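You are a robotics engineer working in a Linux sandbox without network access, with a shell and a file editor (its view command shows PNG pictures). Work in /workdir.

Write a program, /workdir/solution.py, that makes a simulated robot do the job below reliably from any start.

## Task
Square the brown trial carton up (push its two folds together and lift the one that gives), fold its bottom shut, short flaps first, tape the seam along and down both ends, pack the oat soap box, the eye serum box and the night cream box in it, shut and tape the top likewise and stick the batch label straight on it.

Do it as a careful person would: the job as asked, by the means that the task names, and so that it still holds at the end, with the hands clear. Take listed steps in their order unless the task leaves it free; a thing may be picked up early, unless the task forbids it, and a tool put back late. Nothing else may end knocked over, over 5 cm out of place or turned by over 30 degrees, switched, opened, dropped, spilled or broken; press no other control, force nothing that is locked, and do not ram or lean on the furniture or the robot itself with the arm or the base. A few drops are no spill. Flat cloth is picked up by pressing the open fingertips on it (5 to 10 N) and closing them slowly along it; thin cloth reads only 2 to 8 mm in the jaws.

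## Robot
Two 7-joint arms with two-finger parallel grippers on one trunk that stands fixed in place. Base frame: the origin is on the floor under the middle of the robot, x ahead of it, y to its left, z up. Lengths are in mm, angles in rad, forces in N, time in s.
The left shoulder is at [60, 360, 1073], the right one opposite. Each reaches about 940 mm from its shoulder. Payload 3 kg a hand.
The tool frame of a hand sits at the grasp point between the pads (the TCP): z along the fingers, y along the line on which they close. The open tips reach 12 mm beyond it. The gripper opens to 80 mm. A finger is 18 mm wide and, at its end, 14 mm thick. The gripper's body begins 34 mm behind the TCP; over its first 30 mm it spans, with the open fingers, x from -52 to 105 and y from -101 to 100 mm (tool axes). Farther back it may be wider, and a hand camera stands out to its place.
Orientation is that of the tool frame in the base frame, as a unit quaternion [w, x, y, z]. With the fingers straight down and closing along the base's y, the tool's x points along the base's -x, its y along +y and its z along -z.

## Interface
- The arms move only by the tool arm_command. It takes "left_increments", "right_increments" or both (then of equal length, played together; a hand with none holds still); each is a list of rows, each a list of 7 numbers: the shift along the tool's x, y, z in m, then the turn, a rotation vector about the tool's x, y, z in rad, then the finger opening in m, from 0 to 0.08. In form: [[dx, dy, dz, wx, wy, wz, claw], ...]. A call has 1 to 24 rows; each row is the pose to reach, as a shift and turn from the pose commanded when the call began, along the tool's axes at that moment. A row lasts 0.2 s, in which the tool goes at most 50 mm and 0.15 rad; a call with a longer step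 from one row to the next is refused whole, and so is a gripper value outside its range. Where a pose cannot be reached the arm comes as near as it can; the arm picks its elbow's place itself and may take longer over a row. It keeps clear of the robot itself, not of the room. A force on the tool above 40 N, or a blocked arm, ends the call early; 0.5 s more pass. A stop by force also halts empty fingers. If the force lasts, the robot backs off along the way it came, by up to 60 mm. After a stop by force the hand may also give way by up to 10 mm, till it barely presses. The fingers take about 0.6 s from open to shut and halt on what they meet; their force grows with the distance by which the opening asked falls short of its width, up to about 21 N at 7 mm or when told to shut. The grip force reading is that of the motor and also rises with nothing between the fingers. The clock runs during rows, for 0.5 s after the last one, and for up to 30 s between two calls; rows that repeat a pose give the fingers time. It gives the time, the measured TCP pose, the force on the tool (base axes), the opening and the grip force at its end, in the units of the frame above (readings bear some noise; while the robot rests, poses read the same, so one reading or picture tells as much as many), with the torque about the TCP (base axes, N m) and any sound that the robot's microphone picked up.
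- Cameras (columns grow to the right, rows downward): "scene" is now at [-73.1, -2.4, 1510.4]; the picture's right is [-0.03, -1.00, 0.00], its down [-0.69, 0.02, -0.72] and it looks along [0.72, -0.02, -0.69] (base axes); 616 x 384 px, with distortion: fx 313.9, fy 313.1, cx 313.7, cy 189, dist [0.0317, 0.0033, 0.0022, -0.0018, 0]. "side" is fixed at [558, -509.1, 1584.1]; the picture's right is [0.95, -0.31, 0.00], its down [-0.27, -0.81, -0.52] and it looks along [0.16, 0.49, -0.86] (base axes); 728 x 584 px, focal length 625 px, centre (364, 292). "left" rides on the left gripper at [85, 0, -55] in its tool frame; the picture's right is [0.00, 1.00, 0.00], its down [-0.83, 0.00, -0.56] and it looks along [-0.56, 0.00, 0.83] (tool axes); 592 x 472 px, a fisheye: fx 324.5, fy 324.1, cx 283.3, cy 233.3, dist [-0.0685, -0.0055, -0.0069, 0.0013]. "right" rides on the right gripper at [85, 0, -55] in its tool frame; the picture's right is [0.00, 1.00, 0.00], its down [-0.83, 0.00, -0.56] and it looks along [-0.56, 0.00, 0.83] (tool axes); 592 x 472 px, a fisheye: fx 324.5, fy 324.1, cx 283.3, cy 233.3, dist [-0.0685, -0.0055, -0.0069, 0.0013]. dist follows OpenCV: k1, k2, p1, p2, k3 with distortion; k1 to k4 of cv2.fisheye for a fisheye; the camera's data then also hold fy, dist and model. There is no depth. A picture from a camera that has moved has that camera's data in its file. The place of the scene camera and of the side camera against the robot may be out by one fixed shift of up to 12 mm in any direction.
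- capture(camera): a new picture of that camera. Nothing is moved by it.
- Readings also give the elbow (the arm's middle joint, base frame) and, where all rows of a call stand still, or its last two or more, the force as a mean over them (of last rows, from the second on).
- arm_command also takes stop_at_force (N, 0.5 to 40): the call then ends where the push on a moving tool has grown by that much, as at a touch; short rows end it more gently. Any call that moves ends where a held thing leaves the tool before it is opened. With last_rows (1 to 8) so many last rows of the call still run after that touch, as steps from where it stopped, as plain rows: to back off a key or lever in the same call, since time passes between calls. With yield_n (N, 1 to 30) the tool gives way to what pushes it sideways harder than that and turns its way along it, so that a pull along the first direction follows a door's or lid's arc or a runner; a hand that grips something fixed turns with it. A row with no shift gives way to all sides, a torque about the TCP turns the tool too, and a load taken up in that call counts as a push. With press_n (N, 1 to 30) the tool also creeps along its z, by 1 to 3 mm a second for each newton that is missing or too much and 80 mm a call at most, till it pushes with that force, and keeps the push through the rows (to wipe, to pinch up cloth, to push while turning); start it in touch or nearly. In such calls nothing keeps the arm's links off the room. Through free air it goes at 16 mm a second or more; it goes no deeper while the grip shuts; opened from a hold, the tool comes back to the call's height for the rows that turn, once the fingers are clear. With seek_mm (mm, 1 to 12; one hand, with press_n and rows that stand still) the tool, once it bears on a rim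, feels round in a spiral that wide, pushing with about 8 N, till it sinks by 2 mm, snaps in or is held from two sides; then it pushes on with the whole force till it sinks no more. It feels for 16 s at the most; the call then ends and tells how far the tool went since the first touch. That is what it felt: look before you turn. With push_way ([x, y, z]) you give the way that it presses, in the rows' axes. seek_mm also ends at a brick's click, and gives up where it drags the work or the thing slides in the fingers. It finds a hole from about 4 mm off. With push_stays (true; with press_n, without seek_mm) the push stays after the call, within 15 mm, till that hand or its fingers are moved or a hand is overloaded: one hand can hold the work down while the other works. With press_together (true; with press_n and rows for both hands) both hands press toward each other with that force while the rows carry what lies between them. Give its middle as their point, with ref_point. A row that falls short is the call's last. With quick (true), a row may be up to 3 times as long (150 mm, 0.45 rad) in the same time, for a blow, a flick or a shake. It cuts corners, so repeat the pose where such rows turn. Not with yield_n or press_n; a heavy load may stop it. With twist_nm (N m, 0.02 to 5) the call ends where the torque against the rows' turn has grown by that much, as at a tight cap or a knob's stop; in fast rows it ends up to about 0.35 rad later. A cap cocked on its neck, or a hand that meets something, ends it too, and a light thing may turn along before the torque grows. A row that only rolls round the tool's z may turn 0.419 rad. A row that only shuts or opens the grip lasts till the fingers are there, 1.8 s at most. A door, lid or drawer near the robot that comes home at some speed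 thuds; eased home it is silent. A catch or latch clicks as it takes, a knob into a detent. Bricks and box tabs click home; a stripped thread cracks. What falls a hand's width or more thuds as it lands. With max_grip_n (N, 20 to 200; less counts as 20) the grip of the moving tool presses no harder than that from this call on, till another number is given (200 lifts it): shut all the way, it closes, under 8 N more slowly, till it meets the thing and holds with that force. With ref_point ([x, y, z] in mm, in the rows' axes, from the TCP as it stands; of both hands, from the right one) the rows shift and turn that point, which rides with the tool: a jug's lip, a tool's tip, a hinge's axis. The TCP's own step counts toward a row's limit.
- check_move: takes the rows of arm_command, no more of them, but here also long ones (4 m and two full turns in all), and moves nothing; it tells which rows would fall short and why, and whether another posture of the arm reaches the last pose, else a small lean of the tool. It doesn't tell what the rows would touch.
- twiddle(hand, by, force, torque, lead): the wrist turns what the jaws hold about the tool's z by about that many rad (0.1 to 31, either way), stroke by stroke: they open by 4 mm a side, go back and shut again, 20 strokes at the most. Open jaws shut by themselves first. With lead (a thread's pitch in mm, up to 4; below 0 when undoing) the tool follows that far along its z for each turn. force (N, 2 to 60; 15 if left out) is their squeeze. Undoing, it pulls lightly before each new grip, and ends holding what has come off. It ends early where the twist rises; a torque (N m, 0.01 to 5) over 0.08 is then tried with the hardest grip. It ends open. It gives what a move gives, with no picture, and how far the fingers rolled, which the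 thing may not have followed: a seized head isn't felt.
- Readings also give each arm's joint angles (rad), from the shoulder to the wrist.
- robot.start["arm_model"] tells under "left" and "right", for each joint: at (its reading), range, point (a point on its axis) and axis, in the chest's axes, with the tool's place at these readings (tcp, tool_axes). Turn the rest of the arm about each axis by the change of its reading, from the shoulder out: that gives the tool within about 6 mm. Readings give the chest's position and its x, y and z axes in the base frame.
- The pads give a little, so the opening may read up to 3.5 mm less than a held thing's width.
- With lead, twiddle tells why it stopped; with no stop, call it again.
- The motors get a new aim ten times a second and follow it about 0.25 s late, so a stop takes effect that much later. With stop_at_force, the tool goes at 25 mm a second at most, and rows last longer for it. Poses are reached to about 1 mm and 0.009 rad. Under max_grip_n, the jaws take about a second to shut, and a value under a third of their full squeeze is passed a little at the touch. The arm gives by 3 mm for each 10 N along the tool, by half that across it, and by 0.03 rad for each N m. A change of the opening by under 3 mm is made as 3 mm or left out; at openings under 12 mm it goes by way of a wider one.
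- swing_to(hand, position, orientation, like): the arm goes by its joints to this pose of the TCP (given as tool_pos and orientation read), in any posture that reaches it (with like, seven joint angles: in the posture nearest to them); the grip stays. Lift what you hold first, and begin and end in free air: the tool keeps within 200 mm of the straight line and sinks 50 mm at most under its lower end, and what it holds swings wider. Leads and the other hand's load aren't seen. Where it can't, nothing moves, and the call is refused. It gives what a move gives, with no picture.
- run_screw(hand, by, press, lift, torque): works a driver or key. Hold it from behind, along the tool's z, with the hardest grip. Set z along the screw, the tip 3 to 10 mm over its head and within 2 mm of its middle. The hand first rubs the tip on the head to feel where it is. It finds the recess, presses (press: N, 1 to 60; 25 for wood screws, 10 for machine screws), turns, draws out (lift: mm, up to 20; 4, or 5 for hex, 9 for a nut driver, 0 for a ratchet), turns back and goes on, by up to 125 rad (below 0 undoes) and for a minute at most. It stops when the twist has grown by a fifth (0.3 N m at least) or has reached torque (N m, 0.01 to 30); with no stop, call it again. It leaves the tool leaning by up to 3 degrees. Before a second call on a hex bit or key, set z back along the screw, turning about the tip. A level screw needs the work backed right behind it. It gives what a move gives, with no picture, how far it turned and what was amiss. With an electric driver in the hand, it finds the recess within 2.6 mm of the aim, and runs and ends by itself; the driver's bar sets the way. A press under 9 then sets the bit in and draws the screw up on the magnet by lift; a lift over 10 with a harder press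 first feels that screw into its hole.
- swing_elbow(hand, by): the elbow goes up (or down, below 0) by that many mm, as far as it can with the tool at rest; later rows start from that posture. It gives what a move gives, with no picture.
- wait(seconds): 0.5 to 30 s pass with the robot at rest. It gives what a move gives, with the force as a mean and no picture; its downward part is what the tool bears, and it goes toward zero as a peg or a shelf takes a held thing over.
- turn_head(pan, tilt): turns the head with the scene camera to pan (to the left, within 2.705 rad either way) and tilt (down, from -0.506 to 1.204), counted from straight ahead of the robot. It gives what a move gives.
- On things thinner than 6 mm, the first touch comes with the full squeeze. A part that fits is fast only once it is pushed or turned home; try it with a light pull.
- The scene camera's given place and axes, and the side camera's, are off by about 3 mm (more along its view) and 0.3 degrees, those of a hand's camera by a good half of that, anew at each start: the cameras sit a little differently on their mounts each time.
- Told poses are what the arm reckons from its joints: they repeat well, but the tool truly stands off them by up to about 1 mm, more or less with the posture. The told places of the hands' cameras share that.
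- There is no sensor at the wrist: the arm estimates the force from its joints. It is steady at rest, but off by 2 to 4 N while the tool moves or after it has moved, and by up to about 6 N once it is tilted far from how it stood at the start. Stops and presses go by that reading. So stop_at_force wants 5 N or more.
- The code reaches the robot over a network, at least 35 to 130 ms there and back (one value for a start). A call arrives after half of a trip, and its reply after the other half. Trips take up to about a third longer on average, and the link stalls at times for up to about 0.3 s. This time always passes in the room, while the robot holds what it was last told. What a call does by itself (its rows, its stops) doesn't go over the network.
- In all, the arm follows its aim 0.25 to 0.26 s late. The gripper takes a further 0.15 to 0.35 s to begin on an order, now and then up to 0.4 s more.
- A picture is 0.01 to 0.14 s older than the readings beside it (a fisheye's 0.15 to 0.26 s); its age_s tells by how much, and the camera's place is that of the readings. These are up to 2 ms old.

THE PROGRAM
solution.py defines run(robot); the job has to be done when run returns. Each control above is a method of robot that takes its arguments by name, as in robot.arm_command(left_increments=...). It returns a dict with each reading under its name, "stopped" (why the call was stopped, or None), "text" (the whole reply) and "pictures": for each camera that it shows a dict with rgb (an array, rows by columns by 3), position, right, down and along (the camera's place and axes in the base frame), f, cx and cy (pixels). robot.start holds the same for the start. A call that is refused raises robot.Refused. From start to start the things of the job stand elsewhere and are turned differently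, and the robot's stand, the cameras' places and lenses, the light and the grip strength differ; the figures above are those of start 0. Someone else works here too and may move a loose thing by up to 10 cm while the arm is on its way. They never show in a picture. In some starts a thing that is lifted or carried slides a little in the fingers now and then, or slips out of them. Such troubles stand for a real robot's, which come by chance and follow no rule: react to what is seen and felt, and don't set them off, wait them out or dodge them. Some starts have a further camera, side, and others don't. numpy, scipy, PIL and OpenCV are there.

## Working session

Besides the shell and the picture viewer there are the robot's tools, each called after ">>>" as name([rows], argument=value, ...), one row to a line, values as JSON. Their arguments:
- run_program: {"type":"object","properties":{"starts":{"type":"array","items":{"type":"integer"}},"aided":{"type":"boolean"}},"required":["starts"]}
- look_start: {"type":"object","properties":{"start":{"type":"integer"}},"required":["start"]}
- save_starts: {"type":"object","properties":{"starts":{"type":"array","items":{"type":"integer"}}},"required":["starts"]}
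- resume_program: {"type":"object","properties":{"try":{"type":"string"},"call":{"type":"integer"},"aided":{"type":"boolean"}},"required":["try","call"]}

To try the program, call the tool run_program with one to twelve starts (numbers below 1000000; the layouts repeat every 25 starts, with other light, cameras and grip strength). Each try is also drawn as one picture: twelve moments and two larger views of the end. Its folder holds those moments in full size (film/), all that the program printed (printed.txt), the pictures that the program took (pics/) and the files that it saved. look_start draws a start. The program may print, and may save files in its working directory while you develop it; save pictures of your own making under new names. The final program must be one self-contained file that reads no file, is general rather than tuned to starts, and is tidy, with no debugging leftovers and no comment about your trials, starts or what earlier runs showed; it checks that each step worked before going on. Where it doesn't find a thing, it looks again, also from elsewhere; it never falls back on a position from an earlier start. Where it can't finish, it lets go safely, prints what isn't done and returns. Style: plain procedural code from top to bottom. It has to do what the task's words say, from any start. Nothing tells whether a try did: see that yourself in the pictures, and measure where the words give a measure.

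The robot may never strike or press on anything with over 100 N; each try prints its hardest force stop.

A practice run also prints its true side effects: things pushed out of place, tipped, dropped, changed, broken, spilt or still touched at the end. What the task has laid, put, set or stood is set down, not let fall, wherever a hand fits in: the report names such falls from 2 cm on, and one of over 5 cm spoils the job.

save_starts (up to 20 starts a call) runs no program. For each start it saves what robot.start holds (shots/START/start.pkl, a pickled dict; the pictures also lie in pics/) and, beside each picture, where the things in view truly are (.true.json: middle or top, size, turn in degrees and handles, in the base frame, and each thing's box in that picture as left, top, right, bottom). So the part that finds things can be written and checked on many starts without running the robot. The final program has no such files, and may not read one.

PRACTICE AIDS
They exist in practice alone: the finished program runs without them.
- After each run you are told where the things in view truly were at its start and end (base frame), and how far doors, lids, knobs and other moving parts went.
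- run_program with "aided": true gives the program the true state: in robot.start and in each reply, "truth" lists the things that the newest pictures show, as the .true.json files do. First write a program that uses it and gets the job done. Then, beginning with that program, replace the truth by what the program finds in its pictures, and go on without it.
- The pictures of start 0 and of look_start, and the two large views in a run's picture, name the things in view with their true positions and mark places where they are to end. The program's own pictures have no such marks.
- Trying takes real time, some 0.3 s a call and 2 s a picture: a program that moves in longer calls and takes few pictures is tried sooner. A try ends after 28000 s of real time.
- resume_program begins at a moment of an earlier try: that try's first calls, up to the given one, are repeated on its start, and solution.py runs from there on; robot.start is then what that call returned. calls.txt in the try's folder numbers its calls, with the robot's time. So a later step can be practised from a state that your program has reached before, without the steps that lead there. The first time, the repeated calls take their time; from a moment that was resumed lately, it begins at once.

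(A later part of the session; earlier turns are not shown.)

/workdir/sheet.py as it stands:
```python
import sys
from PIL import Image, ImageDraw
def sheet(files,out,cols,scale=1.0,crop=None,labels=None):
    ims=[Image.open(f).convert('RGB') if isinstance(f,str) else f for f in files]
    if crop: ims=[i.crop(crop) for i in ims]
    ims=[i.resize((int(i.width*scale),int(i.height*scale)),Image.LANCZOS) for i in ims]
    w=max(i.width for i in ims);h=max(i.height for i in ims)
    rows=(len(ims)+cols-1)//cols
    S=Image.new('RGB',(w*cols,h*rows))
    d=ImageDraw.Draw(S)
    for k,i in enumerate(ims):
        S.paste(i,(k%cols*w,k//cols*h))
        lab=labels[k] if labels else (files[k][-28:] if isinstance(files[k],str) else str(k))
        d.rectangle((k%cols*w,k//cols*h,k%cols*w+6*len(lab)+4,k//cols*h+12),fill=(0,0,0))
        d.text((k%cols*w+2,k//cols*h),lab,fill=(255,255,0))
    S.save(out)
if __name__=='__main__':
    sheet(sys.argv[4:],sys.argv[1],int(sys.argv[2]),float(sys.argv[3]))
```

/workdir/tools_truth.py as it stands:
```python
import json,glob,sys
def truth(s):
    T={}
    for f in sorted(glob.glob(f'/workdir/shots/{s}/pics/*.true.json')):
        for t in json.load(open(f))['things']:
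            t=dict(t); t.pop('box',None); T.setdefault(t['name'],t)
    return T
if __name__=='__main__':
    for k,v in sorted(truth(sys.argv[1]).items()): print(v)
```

View /tmp/a.png

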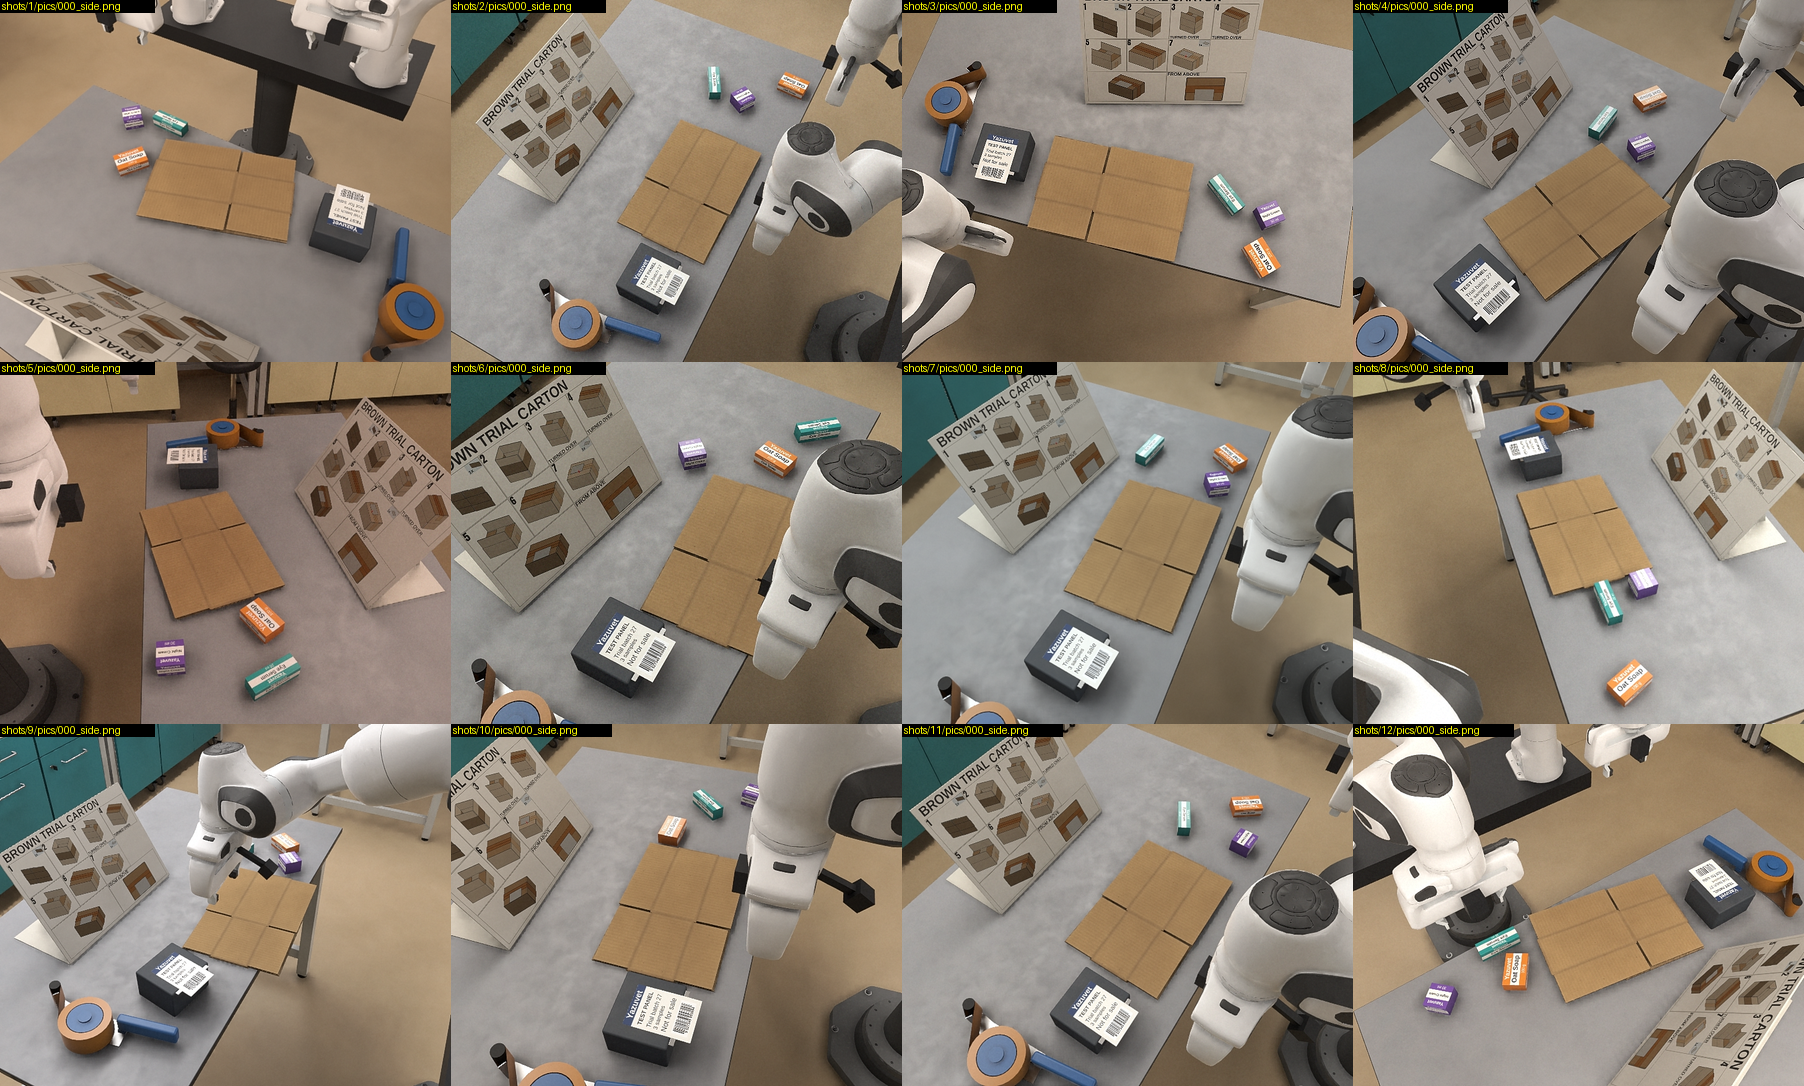

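View /tmp/b.png

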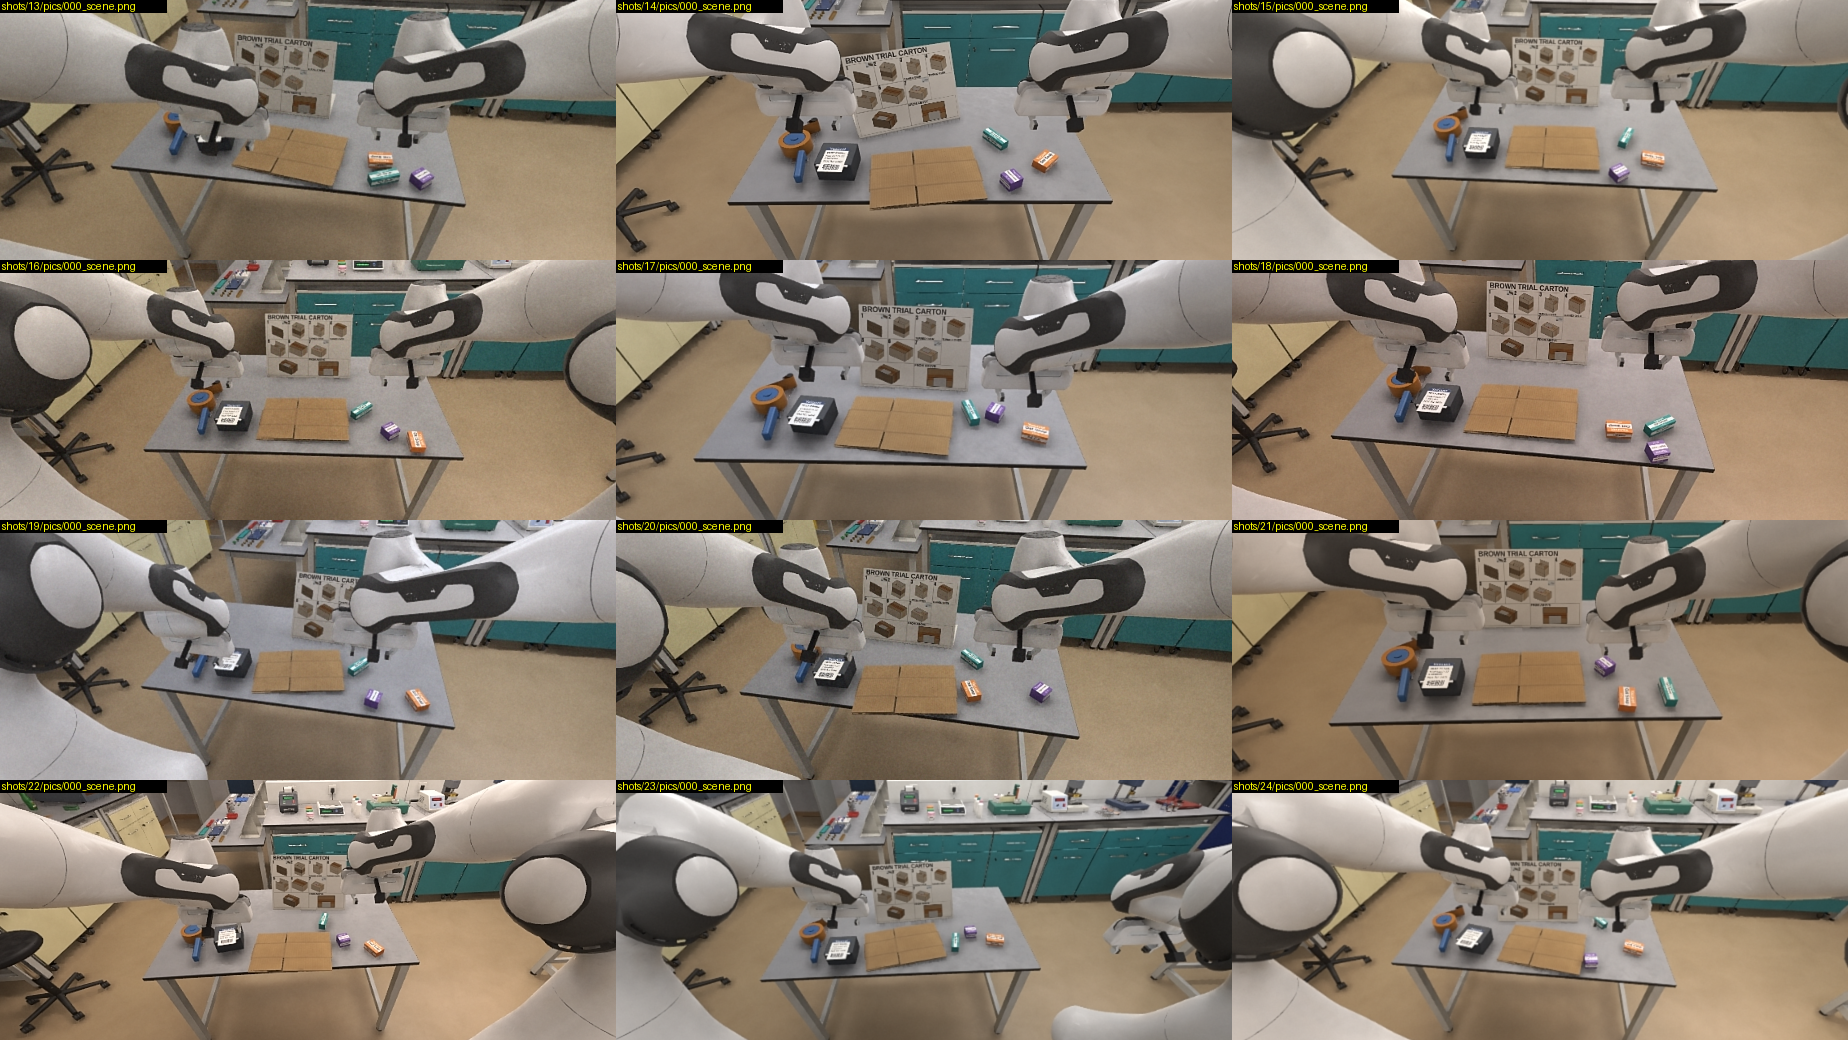

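```bash
mkdir -p /workdir/dev; cd /workdir/dev; mv ../sheet.py ../tools_truth.py .; cat > base.py <<'E'
import numpy as np
import cv2
from scipy.spatial.transform import Rotation

HANDS = ("left", "right")
UP = np.array([0.0, 0.0, 1.0])
S = {}


def vec(*a):
    return np.array(a, float)


def unit(v):
    v = np.asarray(v, float)
    return v / np.linalg.norm(v)


def rot(axis, deg):
    return Rotation.from_rotvec(unit(axis) * np.radians(deg)).as_matrix()


def rotz(deg):
    return rot(UP, deg)


def axes(z, x):
    """Tool orientation with the fingers along z and the camera toward x."""
    z = unit(z)
    x = unit(np.asarray(x, float) - z * np.dot(x, z))
    return np.column_stack([x, np.cross(z, x), z])


def down(yaw=0.0):
    return rotz(yaw) @ axes(-UP, [-1, 0, 0])


def measured(hand):
    r = S["last"]
    w, x, y, z = r[hand + "_orientation"]
    return np.array(r[hand + "_tool_pos"], float), Rotation.from_quat([x, y, z, w]).as_matrix()


def force(hand):
    return np.array(S["last"][hand + "_wrist_force"], float)


def gap(hand):
    return S["last"][hand + "_finger_gap"]


def sync(hand):
    S["aim"][hand] = measured(hand)


def begin(robot):
    S.update(robot=robot, last=robot.start, aim={}, claw={})
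    for hand in HANDS:
        sync(hand)
        S["claw"][hand] = gap(hand)


def blend(a, b, t):
    turn = Rotation.from_matrix(a[1].T @ b[1]).as_rotvec()
    return a[0] + (b[0] - a[0]) * t, a[1] @ Rotation.from_rotvec(turn * t).as_matrix()


def follow(paths, step=40.0, turn=0.13, claws=None, **options):
    """Moves hands through lists of poses, in step with each other. Returns why it stopped, or None."""
    S["claw"].update(claws or {})
    count = max(len(p) for p in paths.values())
    dense = {h: [] for h in paths}
    at = {h: S["aim"][h] for h in paths}
    for k in range(count):
        goal = {h: paths[h][min(k, len(paths[h]) - 1)] for h in paths}
        n = 1
        for h in paths:
            far = np.linalg.norm(goal[h][0] - at[h][0]) / step
            round_ = Rotation.from_matrix(at[h][1].T @ goal[h][1]).magnitude() / turn
            n = max(n, int(np.ceil(max(far, round_) - 1e-6)))
        for h in paths:
            dense[h] += [blend(at[h], goal[h], (i + 1) / n) for i in range(n)]
        at = goal
    total = len(next(iter(dense.values())))
    for first in range(0, total, 24):
        rows = {}
        for h in paths:
            p0, r0 = S["aim"][h]
            rows[h + "_increments"] = [
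                [*map(float, r0.T @ (p - p0) / 1000), *map(float, Rotation.from_matrix(r0.T @ r).as_rotvec()),
                 float(np.clip(S["claw"][h], 0, 80)) / 1000] for p, r in dense[h][first:first + 24]]
        S["last"] = S["robot"].arm_command(**rows, **options)
        if S["last"]["stopped"]:
            for h in paths:
                sync(h)
            return S["last"]["stopped"]
        for h in paths:
            S["aim"][h] = dense[h][first:first + 24][-1]
    return None


def move(hand, p=None, r=None, claw=None, **options):
    p = S["aim"][hand][0] if p is None else np.asarray(p, float)
    r = S["aim"][hand][1] if r is None else r
    return follow({hand: [(p, r)]}, claws=None if claw is None else {hand: claw}, **options)


def shift(hand, d, **options):
    return move(hand, S["aim"][hand][0] + np.asarray(d, float), **options)


def grip(hand, claw, **options):
    return move(hand, claw=claw, **options)


def swing(hand, p, r, like=None):
    x, y, z, w = Rotation.from_matrix(r).as_quat()
    extra = {} if like is None else {"like": [float(v) for v in like]}
    S["last"] = S["robot"].swing_to(hand=hand, position=[float(v) for v in p], orientation=[float(w), float(x), float(y), float(z)], **extra)
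    sync(hand)


def capture(camera):
    S["last"] = S["robot"].capture(camera=camera)
    return S["last"]["pictures"][camera]


def camera_pose(eye, target, top=UP):
    """Tool pose that puts a hand's camera at eye, looking at target, with the picture's top toward top."""
    along = unit(np.asarray(target, float) - eye)
    right = unit(np.cross(along, top))
    cam = np.column_stack([right, np.cross(along, right), along])
    r = cam @ np.array([[0, 1, 0], [-0.8274, 0, -0.5616], [-0.5616, 0, 0.8274]])
    return np.asarray(eye, float) - r @ vec(85, 0, -55), r

E
cat > devlib.py <<'E'

np.set_printoptions(precision=1, suppress=True, linewidth=200)
def show(tag="", hands=HANDS):
    r = S["last"]
    for h in hands:
        p, R = measured(h); a = S["aim"][h]
        print(f"[{tag}] t={r['time_s']} {h[0]} p={p} err={p-a[0]} rerr={np.degrees(Rotation.from_matrix(a[1].T@R).magnitude()):.1f} F={force(h)} gap={gap(h)} gf={r[h+'_gripper_force']} q={np.round(r[h+'_joint angles'],2).tolist()} stop={r['stopped']}")
def tru(*keys):
    T = S["last"].get("truth") or []
    if isinstance(T, dict): T = T["things"]
    for t in T:
        S.setdefault("T", {})[t["name"]] = t
        if any(k in t["name"] for k in keys):
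            print("   ", {k: v for k, v in t.items() if k not in ("box", "moves", "shut_open")})
    return S.get("T")
E
cat > mk.sh <<'E'
#!/bin/bash
cd /workdir/dev; cat base.py devlib.py "$@" > ../solution.py; python3 -m py_compile ../solution.py
E
chmod +x mk.sh
cat > e1.py <<'E'
def run(robot):
    begin(robot)
    print(dir(robot))
    print(type(robot.start.get("truth")))
    move("right", [700, -60, 1000], down(0)); show("r"); print(S["last"].keys()); print(S["last"]["text"]); print(list(S["last"]["pictures"]))
    move("right", *camera_pose(vec(790, 30, 1060), vec(1080, 30, 900), -UP)); show("card"); capture("right"); tru("zzz")
    move("right", [500, -300, 1050], down(0))
    g = vec(800, 469, 759)
    for eye, top in (((800, 469, 1000), (-1,0,0)), ((860, 480, 930), (-1,0,0)), ((860, 340, 900), (0,-1,0)), ((860, 620, 880), (0,1,0)), ((700, 600, 880), (-1,1,0))):
        tgt = vec(860, 480, 759) if eye[0] > 850 else vec(780, 469, 759)
        p, r = camera_pose(vec(*eye), tgt, vec(*top) - 0.0*UP)
        print(p, r[:,2])
        move("left", [650, 450, 1000]); move("left", [650, 450, 1000], r)
        move("left", p, r); show("gun", ["left"]); capture("left")
    move("left", [600, 320, 1000], down(0))
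    move("left", [600, 320, 870], down(0)); capture("left")
    move("left", [600, 320, 1000], down(0))
E
./mk.sh e1.py
```

```text
(no output)
```

>>> run_program(starts=[0], aided=true)

```text
start 0: the program ran to its end; ended at 45 s after 29 calls; force stops 0; side effects: none; picture: runs/003_start0/film.png
truly, at the start (base frame, mm): brown trial carton middle [735.0, 105.0, 732.0], turned -90.0 degrees; oat soap box middle [609.0, -346.0, 745.0], turned 164.0 degrees; brown trial carton inside top [690.0, 105.0, 808.0], turned -90.0 degrees; eye serum box middle [826.0, -206.0, 747.0], turned -142.0 degrees; night cream box middle [751.0, -374.0, 750.0], turned -60.0 degrees; batch label middle [675.0, 315.0, 805.0], turned -90.0 degrees; label feeder middle [701.0, 315.0, 767.0], turned -90.0 degrees; brown trial carton left bottom flap middle [650.0, 140.0, 738.0], turned to 0.0 degrees (shut 90.0, open 0.0); brown trial carton left wall middle [735.0, 140.0, 738.0], turned to 2.0 degrees (shut 90.0, open 0.0); brown trial carton front bottom flap middle [646.0, 105.0, 732.0], turned to 0.0 degrees (shut 90.0, open 0.0); blue tape gun middle [764.0, 469.0, 759.0], turned 10.0 degrees; brown trial carton left top flap middle [820.0, 140.0, 738.0], turned to 0.0 degrees (shut 90.0, open 0.0); brown trial carton right bottom flap middle [650.0, -80.0, 734.0], turned to -0.0 degrees (shut 90.0, open 0.0); brown trial carton back bottom flap middle [646.0, -45.0, 741.0], turned to 0.0 degrees (shut 90.0, open 0.0); brown trial carton front top flap middle [824.0, 105.0, 732.0], turned to 0.0 degrees (shut 90.0, open 0.0); brown trial carton right wall middle [735.0, -80.0, 734.0], turned to 2.0 degrees (shut 90.0, open 0.0)
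truly, at the end (base frame, mm): oat soap box middle [609.0, -346.0, 745.0], turned 164.0 degrees; brown trial carton inside top [690.0, 105.0, 808.0], turned -90.0 degrees; eye serum box middle [826.0, -206.0, 747.0], turned -142.0 degrees; night cream box middle [751.0, -374.0, 750.0], turned -60.0 degrees; batch label middle [675.0, 315.0, 805.0], turned -90.0 degrees
truly, parts that move: brown trial carton left bottom flap turns from 90 (shut) to 0 (open) degrees: 0 at the start, 0 to 0 on the way, 0 at the end; brown trial carton left wall turns from 90 (shut) to 0 (open) degrees: 2 at the start, 2 to 2 on the way, 2 at the end; brown trial carton front bottom flap turns from 90 (shut) to 0 (open) degrees: 0 at the start, 0 to 0 on the way, 0 at the end; brown trial carton left top flap turns from 90 (shut) to 0 (open) degrees: 0 at the start, 0 to 0 on the way, 0 at the end; brown trial carton right bottom flap turns from 90 (shut) to 0 (open) degrees: -0 at the start, -0 to -0 on the way, -0 at the end; brown trial carton back bottom flap turns from 90 (shut) to 0 (open) degrees: 0 at the start, 0 to 0 on the way, 0 at the end; brown trial carton front top flap turns from 90 (shut) to 0 (open) degrees: 0 at the start, 0 to 0 on the way, 0 at the end; brown trial carton right wall turns from 90 (shut) to 0 (open) degrees: 2 at the start, 2 to 2 on the way, 2 at the end
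left_finger_gap', 'left_gripper_force', 'left_joint angles', 'left_elbow', 'right_tool_pos', 'right_orientation', 'right_wrist_force', 'right_moment', 'right_finger_gap', 'right_gripper_force', 'right_joint angles', 'right_elbow', "right joints allow a turn about the tool's z of", 'chest position', 'chest axes', 'head pan, tilt', 'truth', 'pictures'])
time_s: 2.8
left_tool_pos: [631.2, 277.6, 994.0]
left_orientation: [0.0, 0.0, 1.0, 0.0]
left_wrist_force: [-0.6, -0.1, -0.4]
left_moment: [0.02, -0.04, -0.01]
left_finger_gap: 80.0
left_gripper_force: 0.1
left_joint angles: [0.099, 0.171, 0.045, 2.058, -0.01, 0.913, 0.15]
left_elbow: [194.2, 343.0, 1370.1]
right_tool_pos: [699.5, -61.1, 1001.2]
right_orientation: [0.0, 0.0, 1.0, 0.0]
right_wrist_force: [0.4, 0.4, 0.8]
right_moment: [-0.16, -0.18, 0.09]
right_finger_gap: 80.0
right_gripper_force: 0.1
right_joint angles: [0.29, 0.559, 0.19, 1.463, -0.11, 1.131, 0.497]
right_elbow: [281.9, -278.1, 1298.0]
right joints allow a turn about the tool's z of: [1.745, -4.538]
chest position: [0.0, 0.0, 1073.1]
chest axes: [[1.0, 0.0, 0.0], [0.0, 1.0, 0.0], [0.0, 0.0, 1.0]]
head pan, tilt: [-0.026, 0.764]
[]
[card] t=5.3 l p=[631.6 277.4 993.7] err=[ 0.2 -0.4 -0.1] rerr=0.0 F=[-0.7 -0.6  1.1] gap=80.0 gf=0.1 q=[0.1, 0.17, 0.04, 2.06, -0.01, 0.91, 0.15] stop=None
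[card] t=5.3 r p=[ 830.3    0.6 1034.2] err=[-60.4 -29.4 -15.3] rerr=8.4 F=[ 0.2 -1.6  0.8] gap=80.0 gf=0.0 q=[0.45, 1.12, 0.07, 0.49, -0.22, 1.25, 0.51] stop=None
[831.6 469.  903.8] [-0.6  0.  -0.8]
[gun] t=13.7 l p=[703.5 455.4 970.2] err=[-128.1  -13.6   66.4] rerr=0.3 F=[ 0.5 -1.6 -0.8] gap=80.0 gf=0.0 q=[-0.09, 1.17, -0.09, 0.44, -0.02, 2.2, -0.16] stop=None
[899.4 480.  836.8] [-0.6  0.  -0.8]
[gun] t=20.0 l p=[725.7 460.6 933.6] err=[-173.7  -19.4   96.8] rerr=0.2 F=[-1.2  0.4 -0.7] gap=80.0 gf=0.1 q=[-0.1, 1.2, -0.08, 0.47, -0.01, 2.06, -0.15] stop=None
[860.  433.7 861.6] [ 0.   0.2 -1. ]
[gun] t=28.9 l p=[684.6 414.1 959.4] err=[-175.4  -19.6   97.8] rerr=0.3 F=[ 0.5 -0.2  1.8] gap=80.0 gf=0.1 q=[-0.15, 0.36, 0.12, 1.89, -0.28, 0.9, 1.7] stop=None
[860.  523.7 848.9] [ 0.  -0.3 -1. ]
[gun] t=37.8 l p=[ 474.9  430.4 1095.6] err=[-385.1  -93.3  246.7] rerr=78.4 F=[-0.7 -0.5  0.9] gap=80.0 gf=0.1 q=[-2.14, -1.72, 0.94, 2.1, 1.14, 2.35, 2.08] stop=None
[762.3 525.6 851.1] [-0.  -0.4 -0.9]
[gun] t=42.9 l p=[ 374.8  601.1 1205.8] err=[-387.5   75.5  354.7] rerr=83.5 F=[-0.4  1.   1.2] gap=80.0 gf=0.0 q=[-2.85, -1.72, 0.67, 1.83, 0.88, 2.52, 2.08] stop=None
```

```bash
cd /workdir; ls -R runs | head -50; cat runs/003_start0/calls.txt | cut -c1-200 | head -40; head -c 1500 runs/003_start0/printed.txt
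```

```text
runs:
003_start0

runs/003_start0:
calls.txt
film
film.png
pics
printed.txt
solution.py

runs/003_start0/film:
00_0s.png
01_5s.png
02_5s.png
03_11s.png
04_17s.png
05_23s.png
06_23s.png
07_29s.png
08_36s.png
09_42s.png
10_42s.png
11_45s.png

runs/003_start0/pics:
000_left.json
000_left.png
000_right.json
000_right.png
000_scene.json
000_scene.png
000_side.json
000_side.png
004_right.json
004_right.png
010_left.json
010_left.png
015_left.json
015_left.png
021_left.json
021_left.png
027_left.json
027_left.png
032_left.json
032_left.png
035_left.json
035_left.png
1 2.8 s arm_command
2 5.3 s arm_command
3 5.4 s capture
4 9.0 s arm_command
5 10.6 s arm_command
6 12.4 s arm_command
7 13.7 s arm_command
8 13.8 s capture
9 16.7 s arm_command
10 17.6 s arm_command
11 20.0 s arm_command
12 20.0 s capture
13 22.8 s arm_command
14 26.9 s arm_command
15 28.9 s arm_command
16 29.0 s capture
17 31.7 s arm_command
18 36.1 s arm_command
19 37.0 s arm_command
20 37.8 s arm_command
21 37.9 s capture
22 39.9 s arm_command
23 41.9 s arm_command
24 42.9 s arm_command
25 42.9 s capture
26 43.7 s arm_command
27 44.5 s arm_command
28 44.6 s capture
29 45.4 s arm_command
['Refused', '__class__', '__copy__', '__deepcopy__', '__delattr__', '__dict__', '__dir__', '__doc__', '__eq__', '__firstlineno__', '__format__', '__ge__', '__getattr__', '__getattribute__', '__getstate__', '__gt__', '__hash__', '__init__', '__init_subclass__', '__le__', '__lt__', '__module__', '__ne__', '__new__', '__reduce__', '__reduce_ex__', '__repr__', '__setattr__', '__sizeof__', '__static_attributes__', '__str__', '__subclasshook__', '__weakref__', '_answer', '_n', 'start']
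<class 'list'>
[r] t=2.8 l p=[631.2 277.6 994. ] err=[-0.2 -0.2  0.2] rerr=0.0 F=[-0.6 -0.1 -0.4] gap=80.0 gf=0.1 q=[0.1, 0.17, 0.04, 2.06, -0.01, 0.91, 0.15] stop=None
[r] t=2.8 r p=[ 699.5  -61.1 1001.2] err=[-0.5 -1.1  1.2] rerr=0.0 F=[0.4 0.4 0.8] gap=80.0 gf=0.1 q=[0.29, 0.56, 0.19, 1.46, -0.11, 1.13, 0.5] stop=None
dict_keys(['stopped', 'text', 'time_s', 'left_tool_pos', 'left_orientation', 'left_wrist_force', 'left_moment', 'left_finger_gap', 'left_gripper_force', 'left_joint angles', 'left_elbow', 'right_tool_pos', 'right_orientation', 'right_wrist_force', 'right_moment', 'right_finger_gap', 'right_gripper_force', 'right_joint angles', 'right_elbow', "right joints allow a turn about the tool's z of", 'chest position', 'chest axes', 'head pan, tilt', 'truth', 'pictures'])
time_s: 2.8
left_tool_pos: [631.2, 277.6, 994.0]
left_orientation: [0.0, 0.0, 1.0, 0.0]
left_wrist_force: [-0.6, -0.1, -0.4]
left_moment: [0.02, -0.04, -0.01]
left_finger_gap: 80.0
left_gripper_force: 0.1
left_joint angles: [
```

View /workdir/runs/003_start0/film.png

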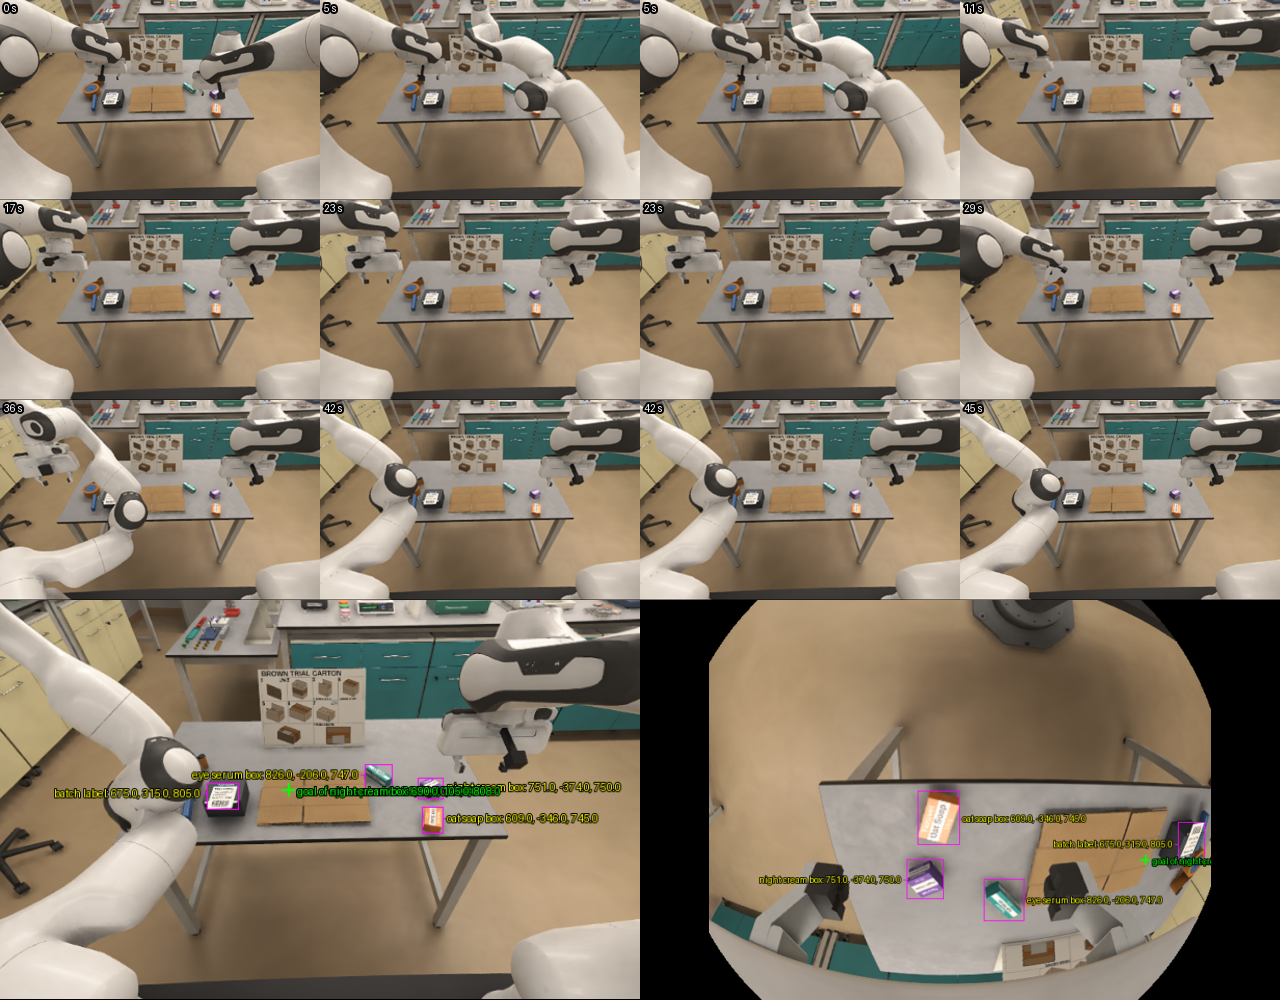

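```bash
cd /workdir/dev; python3 - <<'E'
from sheet import sheet
sheet(['../runs/003_start0/pics/'+n+'.png' for n in ('004_right','015_left')],'/tmp/a.png',2,1.6)
E
cat > kin.py <<'E'


def forward(hand, q):
    """Tool pose, joint points and joint axes of an arm at the joint angles q."""
    model = S["model"][hand]
    r, t = np.eye(3), S["chest"].copy()
    points, ways = [], []
    for at, point, way, angle in zip(model["at"], model["point"], model["axis"], q):
        points.append(r @ point + t)
        ways.append(r @ unit(way))
        k = ways[-1]
        cross = np.array([[0, -k[2], k[1]], [k[2], 0, -k[0]], [-k[1], k[0], 0]])
        turn = np.eye(3) + np.sin(angle - at) * cross + (1 - np.cos(angle - at)) * cross @ cross
        r, t = turn @ r, turn @ (t - points[-1]) + points[-1]
    return r @ model["tcp"] + t, r @ np.array(model["tool_axes"]).T, np.array(points), np.array(ways)


def inverse(hand, p, r, q, rounds=60):
    """Joint angles near q that reach the pose clear of the joints' limits, or None."""
    low, high = np.array(S["model"][hand]["range"]).T + vec(0.08, -0.08)[:, None]
    low[3] = 0.62
    q = np.array(q, float)
    for k in range(rounds):
        here, turned, points, ways = forward(hand, q)
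        miss = np.r_[(p - here) / 300, Rotation.from_matrix(r @ turned.T).as_rotvec()]
        if np.abs(miss).max() < 2e-3:
            return q
        jac = np.vstack([np.cross(ways, here - points).T / 300, ways.T])
        change = jac.T @ np.linalg.solve(jac @ jac.T + 1e-3 * np.eye(6), miss)
        stuck = ((q <= low) & (change < 0)) | ((q >= high) & (change > 0))
        if stuck.any():
            jac[:, stuck] = 0
            change = jac.T @ np.linalg.solve(jac @ jac.T + 1e-3 * np.eye(6), miss)
        q = np.clip(q + change / max(1.0, np.abs(change).max() / 0.3), low, high)
    return None


def joints(hand):
    return np.array(S["last"][hand + "_joint angles"], float)
E
cat > offline.py <<'E'
import pickle
exec(open('/workdir/dev/base.py').read()); exec(open('/workdir/dev/kin.py').read())
np.set_printoptions(precision=2, suppress=True, linewidth=200)
d=pickle.load(open('/workdir/shots/0/start.pkl','rb'))
S['model']=d['arm_model']; S['chest']=np.array(d['chest position']); S['last']=d
E
python3 - <<'E'
exec(open('offline.py').read())
print(forward('right',[0.29, 0.559, 0.19, 1.463, -0.11, 1.131, 0.497])[:2])
print(forward('left',[-0.15, 0.36, 0.12, 1.89, -0.28, 0.9, 1.7])[:2])
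for tilt in (0,20,45,70,90):
  for z in (745,850,950):
    out=[]
    for x in (600,650,700,750,800,850):
        best=None
        q=joints('right')
        for y in range(-300,500,20):
            zz=unit(-UP*np.cos(np.radians(tilt))+vec(0,1,0)*np.sin(np.radians(tilt)))
            q2=inverse('right',vec(x,y,z),axes(zz,[-1,0,0]),q)
            if q2 is not None: best=y;q=q2
        out.append(best)
    print(tilt,z,out)
E
```

```text
(array([ 698.9 ,  -60.39, 1001.24]), array([[-1., -0., -0.],
       [-0.,  1.,  0.],
       [ 0.,  0., -1.]]))
(array([686.89, 408.55, 958.68]), array([[-0.01, -1.  ,  0.01],
       [-0.98,  0.01,  0.18],
       [-0.18, -0.01, -0.98]]))
0 745 [220, 160, 100, 20, -80, -280]
0 850 [220, 180, 120, 40, -60, -220]
0 950 [220, 180, 120, 40, -60, -240]
20 745 [280, 220, 160, 80, -20, -220]
20 850 [300, 240, 180, 120, 20, -140]
20 950 [300, 240, 180, 120, 20, -160]
45 745 [320, 260, 200, 120, 20, None]
45 850 [340, 300, 240, 160, 80, -100]
45 950 [360, 300, 260, 180, 80, -60]
70 745 [320, 260, 200, 120, -20, None]
70 850 [360, 320, 260, 180, 80, -140]
70 950 [380, 340, 280, 220, 120, -40]
90 745 [300, 240, 180, 60, None, None]
90 850 [360, 300, 240, 160, 40, None]
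90 950 [380, 340, 280, 220, 100, -60]
```

View /tmp/a.png

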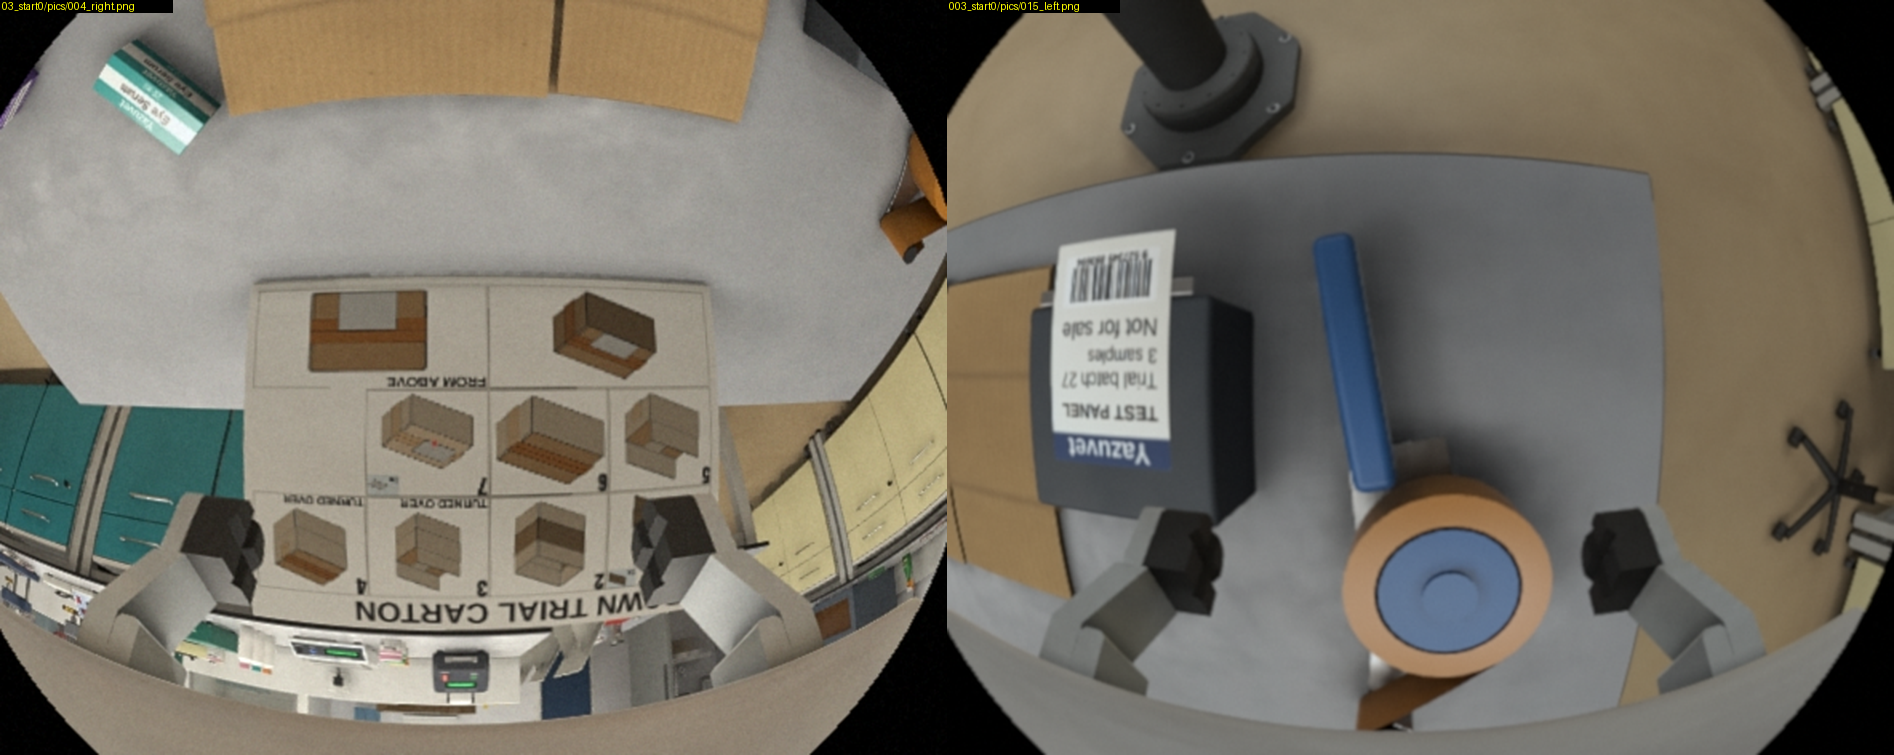

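```bash
cd /workdir/dev; python3 - <<'E'
s=open('base.py').read()
s=s.replace('''    S.update(robot=robot, last=robot.start, aim={}, claw={})
''','''    S.update(robot=robot, last=robot.start, aim={}, claw={})
    S.update(model=robot.start.get("arm_model", MODEL), chest=np.array(robot.start["chest position"], float))
''')
s=s.replace('''            S["aim"][h] = dense[h][first:first + 24][-1]
''','''            S["aim"][h] = dense[h][first:first + 24][-1]
        if "short" in S["last"]["text"] or "reach" in S["last"]["text"]:
            print("SHORT", [l for l in S["last"]["text"].split("\\n") if "short" in l or "reach" in l])
            for h in paths:
                sync(h)
            return "short"
''')
open('base.py','w').write(s)
import pickle
d=pickle.load(open('/workdir/shots/0/start.pkl','rb'))
open('devlib.py','a').write('MODEL = '+repr(d['arm_model'])+'\n')
E
sed -i 's/cat base.py devlib.py/cat base.py kin.py devlib.py/' mk.sh
cat > e1.py <<'E'
def run(robot):
    begin(robot)
    move("left", [815, 475, 880], down(0)); show("a", ["left"]); capture("left")
    move("left", [835, 455, 850], down(60)); show("a", ["left"]); capture("left")
    move("left", [835, 500, 850], down(-70)); show("a", ["left"]); capture("left")
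    move("left", [900, 500, 950], down(-70)); show("a", ["left"]); print(S["last"]["text"][:300]);
    move("left", [690, 439, 900], down(10))
    move("left", [700, 441, 759], down(10), claw=60); show("at", ["left"])
    grip("left", 0); show("grip", ["left"]); capture("left")
    shift("left", [0,0,150]); show("lift", ["left"]); capture("left"); capture("side"); tru("gun")
    S["last"]=robot.wait(seconds=3); show("w", ["left"]); print(S["last"]["left_moment"])
    capture("scene"); tru("gun")
    move("left", [560, 230, 950], down(-50)); show("lift", ["left"]);capture("scene"); tru("gun")
    move("right", *camera_pose(vec(640, -130, 1120), vec(680, 70, 950), vec(0,-1,0))); show("r"); capture("right"); capture("side")
E
./mk.sh e1.py
```

```text
(no output)
```

>>> run_program(starts=[0], aided=true)

```text
start 0: the program ran to its end; ended at 29 s after 21 calls; force stops 1, the hardest at 97 N; side effects: tc gun on the floor; picture: runs/004_start0/film.png
truly, at the start (base frame, mm): brown trial carton middle [735.0, 105.0, 732.0], turned -90.0 degrees; oat soap box middle [609.0, -346.0, 745.0], turned 164.0 degrees; brown trial carton inside top [690.0, 105.0, 808.0], turned -90.0 degrees; eye serum box middle [826.0, -206.0, 747.0], turned -142.0 degrees; night cream box middle [751.0, -374.0, 750.0], turned -60.0 degrees; batch label middle [675.0, 315.0, 805.0], turned -90.0 degrees; label feeder middle [701.0, 315.0, 767.0], turned -90.0 degrees; brown trial carton left bottom flap middle [650.0, 140.0, 738.0], turned to 0.0 degrees (shut 90.0, open 0.0); brown trial carton left wall middle [735.0, 140.0, 738.0], turned to 2.0 degrees (shut 90.0, open 0.0); brown trial carton front bottom flap middle [646.0, 105.0, 732.0], turned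 to 0.0 degrees (shut 90.0, open 0.0); blue tape gun middle [764.0, 469.0, 759.0], turned 10.0 degrees; brown trial carton left top flap middle [820.0, 140.0, 738.0], turned to 0.0 degrees (shut 90.0, open 0.0); brown trial carton right bottom flap middle [650.0, -80.0, 734.0], turned to -0.0 degrees (shut 90.0, open 0.0); brown trial carton back bottom flap middle [646.0, -45.0, 741.0], turned to 0.0 degrees (shut 90.0, open 0.0); brown trial carton front top flap middle [824.0, 105.0, 732.0], turned to 0.0 degrees (shut 90.0, open 0.0); brown trial carton right wall middle [735.0, -80.0, 734.0], turned to 2.0 degrees (shut 90.0, open 0.0)
truly, at the end (base frame, mm): oat soap box middle [609.0, -346.0, 745.0], turned 164.0 degrees; brown trial carton inside top [690.0, 105.0, 808.0], turned -90.0 degrees; eye serum box middle [826.0, -206.0, 747.0], turned -142.0 degrees; night cream box middle [751.0, -374.0, 750.0], turned -60.0 degrees; batch label middle [669.0, 307.0, 805.0], turned -85.0 degrees; label feeder middle [695.0, 309.0, 767.0], turned -85.0 degrees; brown trial carton left bottom flap middle [650.0, 140.0, 738.0], turned to 0.0 degrees (shut 90.0, open 0.0); brown trial carton left wall middle [735.0, 140.0, 738.0], turned to 2.0 degrees (shut 90.0, open 0.0); brown trial carton front bottom flap middle [646.0, 105.0, 732.0], turned to 0.0 degrees (shut 90.0, open 0.0); brown trial carton left top flap middle [820.0, 140.0, 738.0], turned to 0.0 degrees (shut 90.0, open 0.0); brown trial carton back bottom flap middle [646.0, -45.0, 741.0], turned to 0.0 degrees (shut 90.0, open 0.0); brown trial carton front top flap middle [824.0, 105.0, 732.0], turned to 0.0 degrees (shut 90.0, open 0.0); brown trial carton right bottom flap middle [650.0, -80.0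, 734.0], turned to -0.0 degrees (shut 90.0, open 0.0); brown trial carton back wall middle [735.0, -45.0, 741.0], turned to 178.0 degrees (shut 90.0, open 0.0); brown trial carton right wall middle [735.0, -80.0, 734.0], turned to 2.0 degrees (shut 90.0, open 0.0); brown trial carton back top flap middle [824.0, -45.0, 741.0], turned to 0.0 degrees (shut 90.0, open 0.0)
truly, parts that move: brown trial carton left bottom flap turns from 90 (shut) to 0 (open) degrees: 0 at the start, 0 to 0 on the way, 0 at the end; brown trial carton left wall turns from 90 (shut) to 0 (open) degrees: 2 at the start, 2 to 2 on the way, 2 at the end; brown trial carton front bottom flap turns from 90 (shut) to 0 (open) degrees: 0 at the start, 0 to 0 on the way, 0 at the end; brown trial carton left top flap turns from 90 (shut) to 0 (open) degrees: 0 at the start, 0 to 0 on the way, 0 at the end; brown trial carton right bottom flap turns from 90 (shut) to 0 (open) degrees: -0 at the start, -0 to -0 on the way, -0 at the end; brown trial carton back bottom flap turns from 90 (shut) to 0 (open) degrees: 0 at the start, 0 to 0 on the way, 0 at the end; brown trial carton front top flap turns from 90 (shut) to 0 (open) degrees: 0 at the start, 0 to 0 on the way, 0 at the end; brown trial carton right wall turns from 90 (shut) to 0 (open) degrees: 2 at the start, 2 to 2 on the way, 2 at the end
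 ['left hand out of reach, approached as far as the arm can: row 2 (row 2: the arm is stretched; short by 40.0 mm and 0.0 rad)']
[a] t=11.8 l p=[855.2 499.1 884.1] err=[0. 0. 0.] rerr=0.0 F=[-0.4  0.1  0.9] gap=80.0 gf=0.1 q=[-0.21, 1.3, 0.13, 0.44, -0.13, 1.4, -1.37] stop=None
time_s: 11.8
left_tool_pos: [855.2, 499.1, 884.1]
left_orientation: [0.0, 0.573, 0.82, 0.0]
left_wrist_force: [-0.4, 0.1, 0.9]
left_moment: [-0.04, 0.0, -0.1]
left_finger_gap: 80.0
left_gripper_force: 0.1
left_joint angles: [-0.208, 1.304, 0.131, 0.445, -0.127, 1.395, -1.37]
left_elbow: [382.0, 417.
[at] t=16.4 l p=[699.3 442.  771.2] err=[0. 0. 0.] rerr=0.0 F=[-0.4  1.2  1.9] gap=60.0 gf=0.0 q=[0.01, 0.74, -0.14, 1.81, 0.17, 0.6, -0.06] stop=stopped in row 4 (left hand): the force on the tool passed its limit at 97 N (the readings are from after the stop); the commanded pose is now the measured one
[grip] t=17.9 l p=[698.9 441.  771.5] err=[-0.4 -1.   0.3] rerr=0.3 F=[-0.3  1.1  0.9] gap=21.9 gf=21.2 q=[0.01, 0.74, -0.14, 1.81, 0.17, 0.6, -0.05] stop=None
[lift] t=19.6 l p=[699.4 440.6 921.5] err=[ 0.1 -1.4  0.3] rerr=0.6 F=[-0.1  1.  -3.6] gap=22.0 gf=21.2 q=[0.04, 0.47, -0.18, 1.82, 0.11, 0.87, -0.01] stop=None
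    {'name': 'blue tape gun', 'centre': [744.0, 467.0, 867.0], 'size': [307.0, 125.0, 58.0], 'yaw': 10.0, 'tilt': 36, 'foot_top_z': [752.0, 981.0], 'handles': [[673.0, 436.0, 922.0]]}
[w] t=23.4 l p=[698.9 440.7 921.8] err=[-0.4 -1.3  0.6] rerr=0.5 F=[-0.4  0.7 -2.9] gap=22.0 gf=20.9 q=[0.04, 0.46, -0.18, 1.83, 0.1, 0.86, -0.01] stop=None
[-0.06, 0.14, -0.02]
    {'name': 'blue tape gun', 'centre': [733.0, 465.0, 857.0], 'size': [307.0, 125.0, 58.0], 'yaw': 10.0, 'tilt': 47, 'foot_top_z': [725.0, 990.0], 'handles': [[674.0, 436.0, 926.0]]}
[lift] t=25.2 l p=[608.5 301.4 940.3] err=[0. 0. 0.] rerr=0.0 F=[-0.3  1.1  1. ] gap=0.0 gf=15.0 q=[0.14, 0.18, -0.03, 2.19, -0.0, 0.76, -0.4] stop=stopped in row 6 (left hand): the held thing left the tool; the commanded pose is now the measured one
    {'name': 'blue tape gun', 'centre': [548.0, 548.0, 757.0], 'size': [307.0, 125.0, 58.0], 'yaw': 39.0, 'tilt': 117, 'foot_top_z': [604.0, 911.0], 'handles': [[502.0, 534.0, 675.0]]}
[r] t=28.6 l p=[608.6 301.5 940. ] err=[ 0.1  0.1 -0.3] rerr=0.1 F=[0.6 0.9 1. ] gap=0.0 gf=14.8 q=[0.14, 0.19, -0.03, 2.19, 0.0, 0.76, -0.4] stop=None
[r] t=28.6 r p=[ 647.1  -33.8 1090. ] err=[-0.1  0.   0.8] rerr=0.0 F=[ 0.2 -2.   1.7] gap=80.0 gf=0.0 q=[0.27, 0.21, 0.23, 1.86, 0.11, 0.76, -1.18] stop=None
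```

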